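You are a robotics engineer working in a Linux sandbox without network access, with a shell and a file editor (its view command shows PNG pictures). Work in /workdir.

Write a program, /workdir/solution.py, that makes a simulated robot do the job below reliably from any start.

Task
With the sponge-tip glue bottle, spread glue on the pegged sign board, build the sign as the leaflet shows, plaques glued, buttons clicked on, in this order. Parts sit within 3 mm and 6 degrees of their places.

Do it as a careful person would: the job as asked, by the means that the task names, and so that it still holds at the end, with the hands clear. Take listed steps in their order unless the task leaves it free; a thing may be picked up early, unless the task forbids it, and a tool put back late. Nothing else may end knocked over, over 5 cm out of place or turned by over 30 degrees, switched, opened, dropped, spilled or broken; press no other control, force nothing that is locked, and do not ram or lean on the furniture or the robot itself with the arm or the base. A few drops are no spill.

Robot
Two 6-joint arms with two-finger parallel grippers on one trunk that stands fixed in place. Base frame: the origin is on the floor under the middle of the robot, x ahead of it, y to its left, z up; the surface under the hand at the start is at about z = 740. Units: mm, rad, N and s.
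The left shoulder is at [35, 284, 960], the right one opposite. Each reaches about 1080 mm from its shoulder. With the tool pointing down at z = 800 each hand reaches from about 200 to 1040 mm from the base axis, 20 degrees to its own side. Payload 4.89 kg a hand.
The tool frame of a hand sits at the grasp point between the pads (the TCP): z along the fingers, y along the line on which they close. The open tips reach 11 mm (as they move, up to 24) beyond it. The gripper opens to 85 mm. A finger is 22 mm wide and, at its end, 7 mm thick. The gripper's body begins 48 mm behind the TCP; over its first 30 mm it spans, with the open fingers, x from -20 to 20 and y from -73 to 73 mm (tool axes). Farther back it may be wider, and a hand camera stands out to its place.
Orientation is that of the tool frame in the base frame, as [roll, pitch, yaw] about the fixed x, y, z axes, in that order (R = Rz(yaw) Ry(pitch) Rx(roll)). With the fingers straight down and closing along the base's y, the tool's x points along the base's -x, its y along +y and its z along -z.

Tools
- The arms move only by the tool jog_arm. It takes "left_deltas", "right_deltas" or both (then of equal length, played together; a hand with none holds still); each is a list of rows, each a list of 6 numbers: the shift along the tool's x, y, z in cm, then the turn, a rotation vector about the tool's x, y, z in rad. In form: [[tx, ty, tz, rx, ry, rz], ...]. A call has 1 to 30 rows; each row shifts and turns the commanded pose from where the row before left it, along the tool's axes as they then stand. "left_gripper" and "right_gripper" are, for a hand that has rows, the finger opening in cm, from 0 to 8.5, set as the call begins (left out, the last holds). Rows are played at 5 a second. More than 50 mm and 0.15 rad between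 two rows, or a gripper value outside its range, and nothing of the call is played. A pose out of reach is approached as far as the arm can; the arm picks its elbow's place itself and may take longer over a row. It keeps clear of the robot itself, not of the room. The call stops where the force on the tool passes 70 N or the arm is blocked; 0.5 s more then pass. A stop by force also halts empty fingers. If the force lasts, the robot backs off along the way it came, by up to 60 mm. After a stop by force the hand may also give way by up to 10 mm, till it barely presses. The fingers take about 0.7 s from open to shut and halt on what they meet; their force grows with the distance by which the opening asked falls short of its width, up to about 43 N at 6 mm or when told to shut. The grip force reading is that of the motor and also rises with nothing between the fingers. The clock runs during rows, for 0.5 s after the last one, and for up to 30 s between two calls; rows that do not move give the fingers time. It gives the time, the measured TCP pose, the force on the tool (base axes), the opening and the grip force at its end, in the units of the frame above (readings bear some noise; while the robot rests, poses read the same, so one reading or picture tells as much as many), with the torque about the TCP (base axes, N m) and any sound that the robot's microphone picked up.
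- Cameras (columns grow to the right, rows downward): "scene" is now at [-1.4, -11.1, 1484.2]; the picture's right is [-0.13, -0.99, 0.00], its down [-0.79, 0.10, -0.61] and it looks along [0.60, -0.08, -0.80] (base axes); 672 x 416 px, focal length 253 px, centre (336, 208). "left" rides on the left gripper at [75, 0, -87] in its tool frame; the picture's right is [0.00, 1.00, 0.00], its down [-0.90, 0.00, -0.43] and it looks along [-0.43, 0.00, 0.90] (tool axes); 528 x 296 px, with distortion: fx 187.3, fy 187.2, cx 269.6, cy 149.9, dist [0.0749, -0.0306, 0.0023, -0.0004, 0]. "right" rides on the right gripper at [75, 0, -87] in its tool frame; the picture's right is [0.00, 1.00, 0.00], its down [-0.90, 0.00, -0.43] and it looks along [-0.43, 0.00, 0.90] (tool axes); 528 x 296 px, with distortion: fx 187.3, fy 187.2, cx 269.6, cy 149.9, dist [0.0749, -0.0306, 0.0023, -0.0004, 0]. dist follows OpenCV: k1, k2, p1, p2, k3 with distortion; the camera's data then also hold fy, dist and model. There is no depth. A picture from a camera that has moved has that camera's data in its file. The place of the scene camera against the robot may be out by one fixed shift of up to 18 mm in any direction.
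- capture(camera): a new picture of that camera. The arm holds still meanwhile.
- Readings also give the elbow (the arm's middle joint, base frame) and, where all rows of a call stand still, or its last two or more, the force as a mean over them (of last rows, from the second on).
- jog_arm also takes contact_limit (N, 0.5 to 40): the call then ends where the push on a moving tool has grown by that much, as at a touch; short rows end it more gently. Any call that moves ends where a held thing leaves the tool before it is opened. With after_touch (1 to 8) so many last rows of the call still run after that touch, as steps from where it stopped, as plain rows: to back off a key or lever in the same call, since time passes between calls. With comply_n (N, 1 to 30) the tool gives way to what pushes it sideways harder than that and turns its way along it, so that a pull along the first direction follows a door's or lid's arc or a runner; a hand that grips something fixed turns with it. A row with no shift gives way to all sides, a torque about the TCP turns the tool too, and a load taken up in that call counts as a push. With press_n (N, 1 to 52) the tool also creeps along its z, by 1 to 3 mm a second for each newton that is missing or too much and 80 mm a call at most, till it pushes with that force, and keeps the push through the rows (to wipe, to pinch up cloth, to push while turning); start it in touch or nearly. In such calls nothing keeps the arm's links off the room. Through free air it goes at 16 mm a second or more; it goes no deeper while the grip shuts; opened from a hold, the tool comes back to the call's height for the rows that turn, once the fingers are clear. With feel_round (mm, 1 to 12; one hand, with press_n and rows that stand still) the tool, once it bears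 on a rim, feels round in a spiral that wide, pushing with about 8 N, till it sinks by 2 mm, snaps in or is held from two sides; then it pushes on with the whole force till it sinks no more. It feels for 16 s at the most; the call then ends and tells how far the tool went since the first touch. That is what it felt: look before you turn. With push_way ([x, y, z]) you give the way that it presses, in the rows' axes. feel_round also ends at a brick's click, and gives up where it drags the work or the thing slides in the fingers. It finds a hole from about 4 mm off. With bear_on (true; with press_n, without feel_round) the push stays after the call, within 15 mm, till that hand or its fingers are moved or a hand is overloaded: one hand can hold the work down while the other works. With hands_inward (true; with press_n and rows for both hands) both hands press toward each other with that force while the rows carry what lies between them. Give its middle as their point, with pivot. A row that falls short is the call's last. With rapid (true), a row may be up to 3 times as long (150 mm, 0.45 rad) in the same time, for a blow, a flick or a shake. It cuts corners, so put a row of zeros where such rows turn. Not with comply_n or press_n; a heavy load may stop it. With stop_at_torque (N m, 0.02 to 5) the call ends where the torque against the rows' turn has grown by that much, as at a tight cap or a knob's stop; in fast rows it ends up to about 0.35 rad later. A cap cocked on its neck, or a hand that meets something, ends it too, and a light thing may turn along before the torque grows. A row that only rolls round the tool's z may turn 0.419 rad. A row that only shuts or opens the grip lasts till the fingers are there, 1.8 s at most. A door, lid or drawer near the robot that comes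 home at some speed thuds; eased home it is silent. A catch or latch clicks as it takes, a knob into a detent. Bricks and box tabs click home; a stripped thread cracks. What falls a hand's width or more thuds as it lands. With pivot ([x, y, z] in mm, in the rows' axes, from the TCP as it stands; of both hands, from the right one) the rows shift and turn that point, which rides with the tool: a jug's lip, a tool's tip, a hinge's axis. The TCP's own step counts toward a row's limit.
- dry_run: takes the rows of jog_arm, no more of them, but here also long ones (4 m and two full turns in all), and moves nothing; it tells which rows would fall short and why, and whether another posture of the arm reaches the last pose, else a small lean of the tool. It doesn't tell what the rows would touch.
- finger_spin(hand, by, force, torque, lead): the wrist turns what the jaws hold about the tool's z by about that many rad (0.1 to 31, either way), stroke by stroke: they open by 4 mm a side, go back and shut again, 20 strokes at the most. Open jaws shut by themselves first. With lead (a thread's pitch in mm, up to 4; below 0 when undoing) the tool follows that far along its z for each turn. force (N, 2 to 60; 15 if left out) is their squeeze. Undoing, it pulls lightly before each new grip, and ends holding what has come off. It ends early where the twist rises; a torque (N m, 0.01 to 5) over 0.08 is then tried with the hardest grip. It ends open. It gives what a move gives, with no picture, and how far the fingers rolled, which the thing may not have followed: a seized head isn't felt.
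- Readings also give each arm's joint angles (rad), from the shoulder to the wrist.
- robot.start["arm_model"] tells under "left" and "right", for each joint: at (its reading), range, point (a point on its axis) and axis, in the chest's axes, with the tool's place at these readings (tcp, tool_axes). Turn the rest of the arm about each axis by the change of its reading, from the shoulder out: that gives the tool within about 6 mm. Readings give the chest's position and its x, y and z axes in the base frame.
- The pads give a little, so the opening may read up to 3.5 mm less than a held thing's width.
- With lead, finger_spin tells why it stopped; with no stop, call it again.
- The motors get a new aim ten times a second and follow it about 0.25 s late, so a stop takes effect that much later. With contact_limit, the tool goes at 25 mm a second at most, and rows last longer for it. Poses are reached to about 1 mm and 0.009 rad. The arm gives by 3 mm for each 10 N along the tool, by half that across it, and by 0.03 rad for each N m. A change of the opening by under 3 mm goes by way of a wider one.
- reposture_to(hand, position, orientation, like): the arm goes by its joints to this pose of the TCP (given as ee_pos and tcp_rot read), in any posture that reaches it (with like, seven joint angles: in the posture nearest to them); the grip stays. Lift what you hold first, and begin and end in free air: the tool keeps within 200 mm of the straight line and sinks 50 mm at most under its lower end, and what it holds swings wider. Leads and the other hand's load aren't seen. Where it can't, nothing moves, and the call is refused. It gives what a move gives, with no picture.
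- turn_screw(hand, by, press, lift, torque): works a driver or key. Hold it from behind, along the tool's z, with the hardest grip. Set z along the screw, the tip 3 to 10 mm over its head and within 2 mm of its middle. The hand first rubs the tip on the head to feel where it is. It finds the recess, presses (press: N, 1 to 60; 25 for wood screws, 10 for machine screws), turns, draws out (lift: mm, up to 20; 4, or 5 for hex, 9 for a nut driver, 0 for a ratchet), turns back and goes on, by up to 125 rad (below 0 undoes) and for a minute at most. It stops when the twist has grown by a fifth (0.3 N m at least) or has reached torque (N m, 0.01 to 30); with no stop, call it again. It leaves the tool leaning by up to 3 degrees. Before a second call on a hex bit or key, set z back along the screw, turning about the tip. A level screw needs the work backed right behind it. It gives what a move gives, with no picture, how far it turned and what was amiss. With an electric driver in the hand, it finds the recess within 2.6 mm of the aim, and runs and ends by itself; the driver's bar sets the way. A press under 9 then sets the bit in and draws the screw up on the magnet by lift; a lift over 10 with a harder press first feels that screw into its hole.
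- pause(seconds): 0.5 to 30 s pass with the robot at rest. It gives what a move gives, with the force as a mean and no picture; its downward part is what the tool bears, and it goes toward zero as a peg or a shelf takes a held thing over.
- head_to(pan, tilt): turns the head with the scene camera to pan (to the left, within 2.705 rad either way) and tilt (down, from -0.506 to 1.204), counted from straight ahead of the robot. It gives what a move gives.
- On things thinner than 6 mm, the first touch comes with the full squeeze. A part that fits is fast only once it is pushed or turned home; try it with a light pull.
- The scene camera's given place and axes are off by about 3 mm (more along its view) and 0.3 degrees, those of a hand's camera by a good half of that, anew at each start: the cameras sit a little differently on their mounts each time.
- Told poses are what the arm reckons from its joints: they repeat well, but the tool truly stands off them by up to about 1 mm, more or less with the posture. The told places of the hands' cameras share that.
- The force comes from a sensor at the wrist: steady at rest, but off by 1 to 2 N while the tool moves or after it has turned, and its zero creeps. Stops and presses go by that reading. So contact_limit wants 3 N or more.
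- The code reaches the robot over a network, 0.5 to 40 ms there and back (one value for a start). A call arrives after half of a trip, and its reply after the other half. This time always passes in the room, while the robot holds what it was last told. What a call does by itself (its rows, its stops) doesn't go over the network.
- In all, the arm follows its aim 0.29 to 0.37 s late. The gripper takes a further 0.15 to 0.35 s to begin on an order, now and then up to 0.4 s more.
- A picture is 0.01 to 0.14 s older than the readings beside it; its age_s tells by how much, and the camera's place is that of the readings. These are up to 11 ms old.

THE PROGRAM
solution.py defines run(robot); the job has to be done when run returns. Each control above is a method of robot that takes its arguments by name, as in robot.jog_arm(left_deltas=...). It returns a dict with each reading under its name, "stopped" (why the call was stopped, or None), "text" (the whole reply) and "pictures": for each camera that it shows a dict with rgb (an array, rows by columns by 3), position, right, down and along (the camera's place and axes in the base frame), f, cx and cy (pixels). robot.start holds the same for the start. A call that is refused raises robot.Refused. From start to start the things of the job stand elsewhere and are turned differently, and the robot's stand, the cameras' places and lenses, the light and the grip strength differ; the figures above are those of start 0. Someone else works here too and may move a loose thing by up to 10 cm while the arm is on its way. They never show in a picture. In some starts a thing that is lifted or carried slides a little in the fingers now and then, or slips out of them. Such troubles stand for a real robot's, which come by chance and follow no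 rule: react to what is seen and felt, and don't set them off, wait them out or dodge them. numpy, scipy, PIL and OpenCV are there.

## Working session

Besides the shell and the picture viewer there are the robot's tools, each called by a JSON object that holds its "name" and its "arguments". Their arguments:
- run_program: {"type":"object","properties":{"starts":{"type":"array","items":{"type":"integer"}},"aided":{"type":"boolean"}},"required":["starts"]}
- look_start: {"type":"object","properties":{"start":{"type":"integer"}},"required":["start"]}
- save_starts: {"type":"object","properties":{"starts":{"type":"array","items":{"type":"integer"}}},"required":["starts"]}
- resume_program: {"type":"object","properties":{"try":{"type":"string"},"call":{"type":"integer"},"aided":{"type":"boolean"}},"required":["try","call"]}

Start 0 reads:
t: 0.0
left_ee_pos: [562.8, 190.8, 1007.2]
left_tcp_rot: [3.142, 0.0, -3.14]
left_ft_force: [0.0, 0.0, 0.0]
left_ft_torque: [0.0, 0.0, 0.0]
left_width: 85.2
left_grasp_force: 0.0
left_joint angles: [0.183, 0.157, 0.0, 1.754, 1.911, 1.571, 0.183]
left_elbow: [124.0, 400.9, 1380.1]
right_ee_pos: [512.2, -337.0, 1055.3]
right_tcp_rot: [-3.141, -0.002, -3.142]
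right_ft_force: [0.0, 0.0, 0.0]
right_ft_torque: [0.0, 0.0, 0.0]
right_width: 85.2
right_grasp_force: 0.1
right_joint angles: [-0.115, -0.099, 0.0, 1.89, 1.789, 1.571, -0.115]
right_elbow: [19.1, -408.0, 1383.1]
chest position: [-0.1, -0.2, 960.1]
chest axes: [[1.0, 0.0, 0.0], [0.0, 1.0, 0.0], [0.0, 0.0, 1.0]]
head pan, tilt: [-0.129, 0.92]
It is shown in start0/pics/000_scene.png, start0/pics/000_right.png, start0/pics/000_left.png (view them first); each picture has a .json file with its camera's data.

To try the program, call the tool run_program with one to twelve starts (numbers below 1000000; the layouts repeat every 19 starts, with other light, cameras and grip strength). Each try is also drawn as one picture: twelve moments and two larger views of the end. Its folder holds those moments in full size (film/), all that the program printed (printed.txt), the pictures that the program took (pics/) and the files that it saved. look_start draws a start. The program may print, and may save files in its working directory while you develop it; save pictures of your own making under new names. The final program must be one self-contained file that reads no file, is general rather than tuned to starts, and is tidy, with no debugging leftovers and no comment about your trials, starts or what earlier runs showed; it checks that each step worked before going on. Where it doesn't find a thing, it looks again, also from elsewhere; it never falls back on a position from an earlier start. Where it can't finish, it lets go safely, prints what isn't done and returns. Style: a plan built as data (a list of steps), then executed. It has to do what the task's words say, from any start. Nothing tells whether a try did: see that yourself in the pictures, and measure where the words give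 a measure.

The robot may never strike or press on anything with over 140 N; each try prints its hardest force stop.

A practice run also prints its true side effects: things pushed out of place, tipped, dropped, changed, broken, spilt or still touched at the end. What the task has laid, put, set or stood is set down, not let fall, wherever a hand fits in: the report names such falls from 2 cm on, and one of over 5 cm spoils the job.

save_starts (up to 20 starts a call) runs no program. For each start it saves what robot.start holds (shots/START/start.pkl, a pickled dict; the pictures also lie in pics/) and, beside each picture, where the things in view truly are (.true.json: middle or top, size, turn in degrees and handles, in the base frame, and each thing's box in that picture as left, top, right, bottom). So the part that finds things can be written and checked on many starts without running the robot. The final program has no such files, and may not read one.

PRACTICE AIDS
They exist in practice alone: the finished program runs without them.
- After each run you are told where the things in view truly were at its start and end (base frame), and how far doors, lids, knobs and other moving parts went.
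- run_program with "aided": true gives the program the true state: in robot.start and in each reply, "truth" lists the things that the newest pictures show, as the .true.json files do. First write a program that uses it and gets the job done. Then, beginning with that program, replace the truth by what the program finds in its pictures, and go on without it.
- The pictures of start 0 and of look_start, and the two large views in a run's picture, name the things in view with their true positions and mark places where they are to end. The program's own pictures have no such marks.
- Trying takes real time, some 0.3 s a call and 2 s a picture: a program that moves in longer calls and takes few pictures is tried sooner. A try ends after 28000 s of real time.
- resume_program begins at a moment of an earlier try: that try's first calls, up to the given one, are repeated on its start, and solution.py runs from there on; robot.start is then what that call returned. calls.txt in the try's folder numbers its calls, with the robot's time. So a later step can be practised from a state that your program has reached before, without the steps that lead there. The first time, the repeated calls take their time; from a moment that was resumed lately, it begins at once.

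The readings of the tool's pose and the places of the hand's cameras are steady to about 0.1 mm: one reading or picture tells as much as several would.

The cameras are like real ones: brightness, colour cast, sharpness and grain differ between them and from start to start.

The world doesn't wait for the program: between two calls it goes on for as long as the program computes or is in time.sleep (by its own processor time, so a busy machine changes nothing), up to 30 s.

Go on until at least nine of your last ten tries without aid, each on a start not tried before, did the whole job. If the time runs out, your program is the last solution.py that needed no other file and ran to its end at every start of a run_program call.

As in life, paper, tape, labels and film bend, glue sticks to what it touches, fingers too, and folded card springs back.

```bash
cd /workdir && ls -laR . | head -50 && cat start0/pics/*.json; nproc; python3 -V
```

```text
.:
total 16
drwxr-xr-x  4 agent agent 4096 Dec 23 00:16 .
drwxr-xr-x 22 root  root  4096 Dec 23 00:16 ..
drwxr-xr-x  2 agent agent 4096 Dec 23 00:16 pics
drwxr-xr-x  3 agent agent 4096 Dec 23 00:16 start0

./pics:
total 8
drwxr-xr-x 2 agent agent 4096 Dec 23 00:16 .
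drwxr-xr-x 4 agent agent 4096 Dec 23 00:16 ..

./start0:
total 12
drwxr-xr-x 3 agent agent 4096 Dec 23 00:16 .
drwxr-xr-x 4 agent agent 4096 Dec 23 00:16 ..
drwxr-xr-x 2 agent agent 4096 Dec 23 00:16 pics

./start0/pics:
total 888
drwxr-xr-x 2 agent agent   4096 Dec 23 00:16 .
drwxr-xr-x 3 agent agent   4096 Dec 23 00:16 ..
-rw-r--r-- 1 agent agent    274 Jan  1  1970 000_left.json
-rw-r--r-- 1 agent agent 256522 Jan  1  1970 000_left.png
-rw-r--r-- 1 agent agent    271 Jan  1  1970 000_right.json
-rw-r--r-- 1 agent agent 229257 Jan  1  1970 000_right.png
-rw-r--r-- 1 agent agent    196 Jan  1  1970 000_scene.json
-rw-r--r-- 1 agent agent 400492 Jan  1  1970 000_scene.png
{"position": [487.7, 191.1, 1094.4], "right": [-0.0012, 1.0, -0.0006], "down": [0.9029, 0.0013, 0.4299], "along": [0.4299, -0.0001, -0.9029], "f": 187.3, "cx": 269.6, "cy": 149.9, "fy": 187.2, "dist": [0.0749, -0.0306, 0.0023, -0.0004, 0], "model": "radial", "age_s": 0.047}{"position": [437.0, -336.6, 1142.5], "right": [-0.0001, 1.0, 0.0003], "down": [0.9036, -0.0, 0.4284], "along": [0.4284, 0.0003, -0.9036], "f": 187.3, "cx": 269.6, "cy": 149.9, "fy": 187.2, "dist": [0.0749, -0.0306, 0.0023, -0.0004, 0], "model": "radial", "age_s": 0.038}{"position": [-1.4, -11.1, 1484.2], "right": [-0.1296, -0.9916, 0.0], "down": [-0.7889, 0.1031, -0.6058], "along": [0.6007, -0.0785, -0.7956], "f": 253.4, "cx": 336.0, "cy": 208.0, "age_s": 0.039}2
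Python 3.13.15
```

View /workdir/start0/pics/000_scene.png

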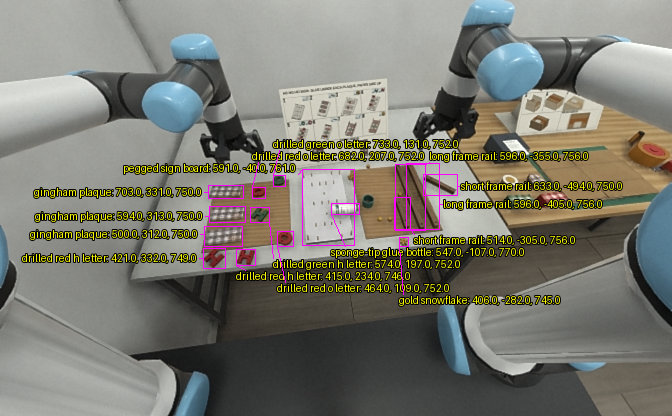

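View /workdir/start0/pics/000_right.png

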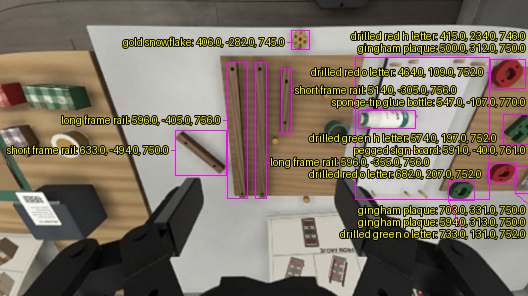

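View /workdir/start0/pics/000_left.png

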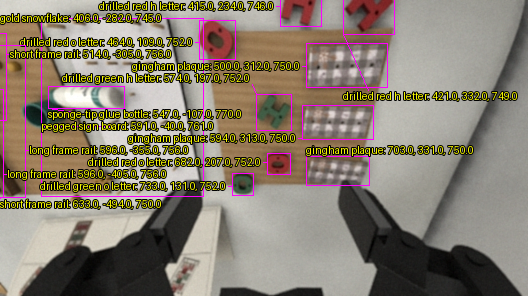

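{"name": "save_starts", "arguments": {"starts": [0,1,2,3,4,5,6,7,8,9,10,11,12,13,14,15,16,17,18]}}

```text
shots/0: start.pkl, pics/000_scene.true.json, pics/000_right.true.json, pics/000_left.true.json
shots/1: start.pkl, pics/000_scene.true.json, pics/000_right.true.json, pics/000_left.true.json
shots/2: start.pkl, pics/000_scene.true.json, pics/000_right.true.json, pics/000_left.true.json
shots/3: start.pkl, pics/000_scene.true.json, pics/000_right.true.json, pics/000_left.true.json
shots/4: start.pkl, pics/000_scene.true.json, pics/000_right.true.json, pics/000_left.true.json
shots/5: start.pkl, pics/000_scene.true.json, pics/000_right.true.json, pics/000_left.true.json
shots/6: start.pkl, pics/000_scene.true.json, pics/000_right.true.json, pics/000_left.true.json
shots/7: start.pkl, pics/000_scene.true.json, pics/000_right.true.json, pics/000_left.true.json
shots/8: start.pkl, pics/000_scene.true.json, pics/000_right.true.json, pics/000_left.true.json
shots/9: start.pkl, pics/000_scene.true.json, pics/000_right.true.json, pics/000_left.true.json
shots/10: start.pkl, pics/000_scene.true.json, pics/000_right.true.json, pics/000_left.true.json
shots/11: start.pkl, pics/000_scene.true.json, pics/000_right.true.json, pics/000_left.true.json
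shots/12: start.pkl, pics/000_scene.true.json, pics/000_right.true.json, pics/000_left.true.json
shots/13: start.pkl, pics/000_scene.true.json, pics/000_right.true.json, pics/000_left.true.json
shots/14: start.pkl, pics/000_scene.true.json, pics/000_right.true.json, pics/000_left.true.json
shots/15: start.pkl, pics/000_scene.true.json, pics/000_right.true.json, pics/000_left.true.json
shots/16: start.pkl, pics/000_scene.true.json, pics/000_right.true.json, pics/000_left.true.json
shots/17: start.pkl, pics/000_scene.true.json, pics/000_right.true.json, pics/000_left.true.json
shots/18: start.pkl, pics/000_scene.true.json, pics/000_right.true.json, pics/000_left.true.json
```

```bash
cd /workdir && ls -R shots/0; cat shots/0/pics/000_scene.true.json; echo; cat shots/0/pics/000_right.true.json; python3 -c "
import pickle
d=pickle.load(open('shots/0/start.pkl','rb'))
for k,v in d.items():
    if k!='pictures': print(k,v)
for k,v in d['pictures'].items(): print(k,{a:b for a,b in v.items() if a!='rgb'})
"
```

```text
shots/0:
pics
start.pkl

shots/0/pics:
000_left.json
000_left.png
000_left.true.json
000_right.json
000_right.png
000_right.true.json
000_scene.json
000_scene.png
000_scene.true.json
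{"time_s": 0.0, "things": [{"name": "sponge-tip glue bottle", "centre": [547.0, -107.0, 770.0], "size": [33.0, 33.0, 98.0], "yaw": 0.0, "tilt": 90, "foot_top_z": [751.0, 789.0], "box": [331, 203, 359, 214]}, {"name": "pegged sign board", "centre": [591.0, -40.0, 761.0], "size": [160.0, 310.0, 42.0], "yaw": -90.0, "tilt": 0, "foot_top_z": [740.0, 782.0], "box": [302, 169, 354, 245]}, {"name": "gingham plaque", "centre": [703.0, 331.0, 750.0], "size": [116.0, 58.0, 8.0], "yaw": -97.0, "tilt": 0, "foot_top_z": [746.0, 754.0], "box": [208, 185, 243, 198]}, {"name": "drilled red h letter", "centre": [421.0, 332.0, 749.0], "size": [44.0, 48.0, 12.0], "yaw": 46.0, "tilt": 6, "foot_top_z": [740.0, 758.0], "box": [203, 248, 225, 268]}, {"name": "drilled red o letter", "centre": [682.0, 207.0, 752.0], "size": [44.0, 48.0, 12.0], "yaw": -1.0, "tilt": 0, "foot_top_z": [746.0, 758.0], "box": [252, 187, 265, 198]}, {"name": "gingham plaque", "centre": [594.0, 313.0, 750.0], "size": [116.0, 58.0, 8.0], "yaw": -92.0, "tilt": 0, "foot_top_z": [746.0, 754.0], "box": [209, 206, 245, 222]}, {"name": "drilled green h letter", "centre": [574.0, 197.0, 752.0], "size": [44.0, 48.0, 12.0], "yaw": 59.0, "tilt": 0, "foot_top_z": [746.0, 758.0], "box": [250, 207, 269, 222]}, {"name": "drilled green o letter", "centre": [733.0, 131.0, 752.0], "size": [44.0, 48.0, 12.0], "yaw": 88.0, "tilt": 0, "foot_top_z": [746.0, 758.0], "box": [273, 175, 285, 186]}, {"name": "gingham plaque", "centre": [500.0, 312.0, 750.0], "size": [116.0, 58.0, 8.0], "yaw": -88.0, "tilt": 0, "foot_top_z": [746.0, 754.0], "box": [204, 226, 242, 246]}, {"name": "drilled red h letter", "centre": [415.0, 234.0, 746.0], "size": [44.0, 48.0, 12.0], "yaw": -103.0, "tilt": 0, "foot_top_z": [740.0, 752.0], "box": [236, 249, 255, 265]},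 {"name": "drilled red o letter", "centre": [464.0, 109.0, 752.0], "size": [44.0, 48.0, 12.0], "yaw": -34.0, "tilt": 0, "foot_top_z": [746.0, 758.0], "box": [277, 231, 293, 246]}, {"name": "long frame rail", "centre": [596.0, -355.0, 756.0], "size": [16.0, 310.0, 20.0], "yaw": -90.0, "tilt": 0, "foot_top_z": [746.0, 766.0], "box": [395, 164, 425, 230]}, {"name": "short frame rail", "centre": [514.0, -305.0, 756.0], "size": [126.0, 16.0, 20.0], "yaw": 0.0, "tilt": 0, "foot_top_z": [746.0, 766.0], "box": [394, 197, 410, 229]}, {"name": "gold snowflake", "centre": [406.0, -282.0, 745.0], "size": [29.0, 28.0, 10.0], "yaw": -86.0, "tilt": 0, "foot_top_z": [740.0, 750.0], "box": [399, 237, 408, 246]}, {"name": "long frame rail", "centre": [596.0, -405.0, 756.0], "size": [16.0, 310.0, 20.0], "yaw": -90.0, "tilt": 0, "foot_top_z": [746.0, 766.0], "box": [406, 163, 439, 229]}, {"name": "short frame rail", "centre": [633.0, -494.0, 750.0], "size": [126.0, 16.0, 20.0], "yaw": -137.0, "tilt": 0, "foot_top_z": [740.0, 760.0], "box": [423, 174, 457, 195]}]}
{"time_s": 0.0, "things": [{"name": "sponge-tip glue bottle", "centre": [547.0, -107.0, 770.0], "size": [33.0, 33.0, 98.0], "yaw": 0.0, "tilt": 90, "foot_top_z": [751.0, 789.0], "box": [358, 110, 415, 128]}, {"name": "pegged sign board", "centre": [591.0, -40.0, 761.0], "size": [160.0, 310.0, 42.0], "yaw": -90.0, "tilt": 0, "foot_top_z": [740.0, 782.0], "box": [355, 57, 489, 199]}, {"name": "gingham plaque", "centre": [703.0, 331.0, 750.0], "size": [116.0, 58.0, 8.0], "yaw": -97.0, "tilt": 0, "foot_top_z": [746.0, 754.0], "box": [515, 166, 566, 193]}, {"name": "drilled red h letter", "centre": [421.0, 332.0, 749.0], "size": [44.0, 48.0, 12.0], "yaw": 46.0, "tilt": 6, "foot_top_z": [740.0, 758.0]}, {"name": "drilled red o letter", "centre":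 [682.0, 207.0, 752.0], "size": [44.0, 48.0, 12.0], "yaw": -1.0, "tilt": 0, "foot_top_z": [746.0, 758.0], "box": [488, 163, 516, 182]}, {"name": "gingham plaque", "centre": [594.0, 313.0, 750.0], "size": [116.0, 58.0, 8.0], "yaw": -92.0, "tilt": 0, "foot_top_z": [746.0, 754.0], "box": [531, 124, 577, 152]}, {"name": "drilled green h letter", "centre": [574.0, 197.0, 752.0], "size": [44.0, 48.0, 12.0], "yaw": 59.0, "tilt": 0, "foot_top_z": [746.0, 758.0], "box": [503, 114, 539, 144]}, {"name": "drilled green o letter", "centre": [733.0, 131.0, 752.0], "size": [44.0, 48.0, 12.0], "yaw": 88.0, "tilt": 0, "foot_top_z": [746.0, 758.0], "box": [448, 181, 474, 200]}, {"name": "gingham plaque", "centre": [500.0, 312.0, 750.0], "size": [116.0, 58.0, 8.0], "yaw": -88.0, "tilt": 0, "foot_top_z": [746.0, 754.0], "box": [549, 80, 577, 114]}, {"name": "drilled red h letter", "centre": [415.0, 234.0, 746.0], "size": [44.0, 48.0, 12.0], "yaw": -103.0, "tilt": 0, "foot_top_z": [740.0, 752.0], "box": [544, 32, 569, 74]}, {"name": "drilled red o letter", "centre": [464.0, 109.0, 752.0], "size": [44.0, 48.0, 12.0], "yaw": -34.0, "tilt": 0, "foot_top_z": [746.0, 758.0], "box": [490, 59, 525, 88]}, {"name": "long frame rail", "centre": [596.0, -355.0, 756.0], "size": [16.0, 310.0, 20.0], "yaw": -90.0, "tilt": 0, "foot_top_z": [746.0, 766.0], "box": [255, 62, 266, 198]}, {"name": "short frame rail", "centre": [514.0, -305.0, 756.0], "size": [126.0, 16.0, 20.0], "yaw": 0.0, "tilt": 0, "foot_top_z": [746.0, 766.0], "box": [281, 68, 291, 133]}, {"name": "gold snowflake", "centre": [406.0, -282.0, 745.0], "size": [29.0, 28.0, 10.0], "yaw": -86.0, "tilt": 0, "foot_top_z": [740.0, 750.0], "box": [291, 30, 309, 49]}, {"name": "long frame rail", "centre": [596.0, -405.0, 756.0], "size": [16.0, 310.0,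 20.0], "yaw": -90.0, "tilt": 0, "foot_top_z": [746.0, 766.0], "box": [227, 62, 247, 198]}, {"name": "short frame rail", "centre": [633.0, -494.0, 750.0], "size": [126.0, 16.0, 20.0], "yaw": -137.0, "tilt": 0, "foot_top_z": [740.0, 760.0], "box": [175, 130, 226, 175]}]}stopped None
text t: 0.0
left_ee_pos: [562.8, 190.8, 1007.2]
left_tcp_rot: [3.142, 0.0, -3.14]
left_ft_force: [0.0, 0.0, 0.0]
left_ft_torque: [0.0, 0.0, 0.0]
left_width: 85.2
left_grasp_force: 0.0
left_joint angles: [0.183, 0.157, 0.0, 1.754, 1.911, 1.571, 0.183]
left_elbow: [124.0, 400.9, 1380.1]
right_ee_pos: [512.2, -337.0, 1055.3]
right_tcp_rot: [-3.141, -0.002, -3.142]
right_ft_force: [0.0, 0.0, 0.0]
right_ft_torque: [0.0, 0.0, 0.0]
right_width: 85.2
right_grasp_force: 0.1
right_joint angles: [-0.115, -0.099, 0.0, 1.89, 1.789, 1.571, -0.115]
right_elbow: [19.1, -408.0, 1383.1]
chest position: [-0.1, -0.2, 960.1]
chest axes: [[1.0, 0.0, 0.0], [0.0, 1.0, 0.0], [0.0, 0.0, 1.0]]
head pan, tilt: [-0.129, 0.92]
t 0.0
left_ee_pos [562.8, 190.8, 1007.2]
left_tcp_rot [3.142, 0.0, -3.14]
left_ft_force [0.0, 0.0, 0.0]
left_ft_torque [0.0, 0.0, 0.0]
left_width 85.2
left_grasp_force 0.0
left_joint angles [0.183, 0.157, 0.0, 1.754, 1.911, 1.571, 0.183]
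left_elbow [124.0, 400.9, 1380.1]
right_ee_pos [512.2, -337.0, 1055.3]
right_tcp_rot [-3.141, -0.002, -3.142]
right_ft_force [0.0, 0.0, 0.0]
right_ft_torque [0.0, 0.0, 0.0]
right_width 85.2
right_grasp_force 0.1
right_joint angles [-0.115, -0.099, 0.0, 1.89, 1.789, 1.571, -0.115]
right_elbow [19.1, -408.0, 1383.1]
chest position [-0.1, -0.2, 960.1]
chest axes [[1.0, 0.0, 0.0], [0.0, 1.0, 0.0], [0.0, 0.0, 1.0]]
head pan, tilt [-0.129, 0.92]
arm_model {'left': {'at': [0.18256, 0.15673, 0.0, 1.75353, 1.91026, 1.57027, 0.18343], 'range': [[-2.96706, 2.96706], [-1.65806, 1.95477], [0.0, 0.0], [0.03491, 2.86234], [-1.15192, 4.76475], [-2.96706, 2.96706], [-3.05433, 3.05433]], 'point': [[60.0, 420.0, 0.0], [35.0, 284.3, 0.0], [35.0, 284.3, 0.0], [124.0, 401.1, 419.8], [487.4, 334.0, 289.3], [464.4, 209.1, 289.3], [562.7, 190.9, 189.3]], 'axis': [[0.0, 0.0, -1.0], [0.1815, 0.9834, 0.0], [0.0, 0.0, 0.0], [0.1815, 0.9834, 0.0], [-0.1815, -0.9834, 0.0], [0.9834, -0.1815, 0.0], [0.0001, 0.0005, 1.0]], 'slides': [False, False, False, False, False, False, False], 'tcp': [562.7, 190.8, 47.2], 'tool_axes': [[-1.0, -0.001, 0.0001], [-0.001, 1.0, -0.0005], [-0.0001, -0.0005, -1.0]]}, 'right': {'at': [-0.11519, -0.10036, 0.0, 1.89072, 1.78896, 1.57045, -0.11502], 'range': [[-2.96706, 2.96706], [-1.65806, 1.95477], [0.0, 0.0], [0.03491, 2.86234], [-1.15192, 4.76475], [-2.96706, 2.96706], [-3.05433, 3.05433]], 'point': [[60.0, -420.0, 0.0], [75.9, -282.9, 0.0], [75.9, -282.9, 0.0], [18.5, -408.2, 422.9], [398.6, -452.1, 337.5], [413.2, -326.0, 337.5], [512.4, -337.4, 237.3]], 'axis': [[0.0, 0.0, 1.0], [0.115, 0.9934, 0.0], [0.0, 0.0, 0.0], [0.115, 0.9934, 0.0], [-0.115, -0.9934, 0.0], [-0.9934, 0.115, 0.0015], [-0.0014, 0.0005, -1.0]], 'slides': [False, False, False, False, False, False, False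], 'tcp': [512.2, -337.3, 95.3], 'tool_axes': [[-1.0, 0.0002, 0.0014], [0.0002, 1.0, 0.0005], [-0.0014, 0.0005, -1.0]]}}
scene {'position': array([-1.4000e+00, -1.1100e+01,  1.4842e+03]), 'right': array([-0.1296, -0.9916,  0.    ]), 'down': array([-0.7889,  0.1031, -0.6058]), 'along': array([ 0.6007, -0.0785, -0.7956]), 'f': 253.4, 'cx': 336.0, 'cy': 208.0, 'age_s': 0.039}
right {'position': array([ 437. , -336.6, 1142.5]), 'right': array([-1.e-04,  1.e+00,  3.e-04]), 'down': array([ 0.9036, -0.    ,  0.4284]), 'along': array([ 4.284e-01,  3.000e-04, -9.036e-01]), 'f': 187.3, 'cx': 269.6, 'cy': 149.9, 'fy': 187.2, 'dist': array([ 0.0749, -0.0306,  0.0023, -0.0004,  0.    ]), 'model': 'radial', 'age_s': 0.038}
left {'position': array([ 487.7,  191.1, 1094.4]), 'right': array([-1.2e-03,  1.0e+00, -6.0e-04]), 'down': array([0.9029, 0.0013, 0.4299]), 'along': array([ 4.299e-01, -1.000e-04, -9.029e-01]), 'f': 187.3, 'cx': 269.6, 'cy': 149.9, 'fy': 187.2, 'dist': array([ 0.0749, -0.0306,  0.0023, -0.0004,  0.    ]), 'model': 'radial', 'age_s': 0.047}
```

```bash
cd /workdir && mkdir -p v && python3 -c "
import cv2,numpy as np
ims=[cv2.imread(f'shots/{i}/pics/000_scene.png') for i in range(19)]
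for k in range(0,19,6):
    s=ims[k:k+6]
    while len(s)<6: s.append(np.zeros_like(ims[0]))
    s=[cv2.resize(x[40:330,110:560],None,fx=2,fy=2,interpolation=cv2.INTER_CUBIC) for x in s]
    cv2.imwrite(f'v/all{k}.png',np.vstack([np.hstack(s[i:i+2]) for i in (0,2,4)]))
"; pip list 2>/dev/null; free -g
```

```text
               total        used        free      shared  buff/cache   available
Mem:               3           0           3           0           0           3
Swap:              0           0           0
```

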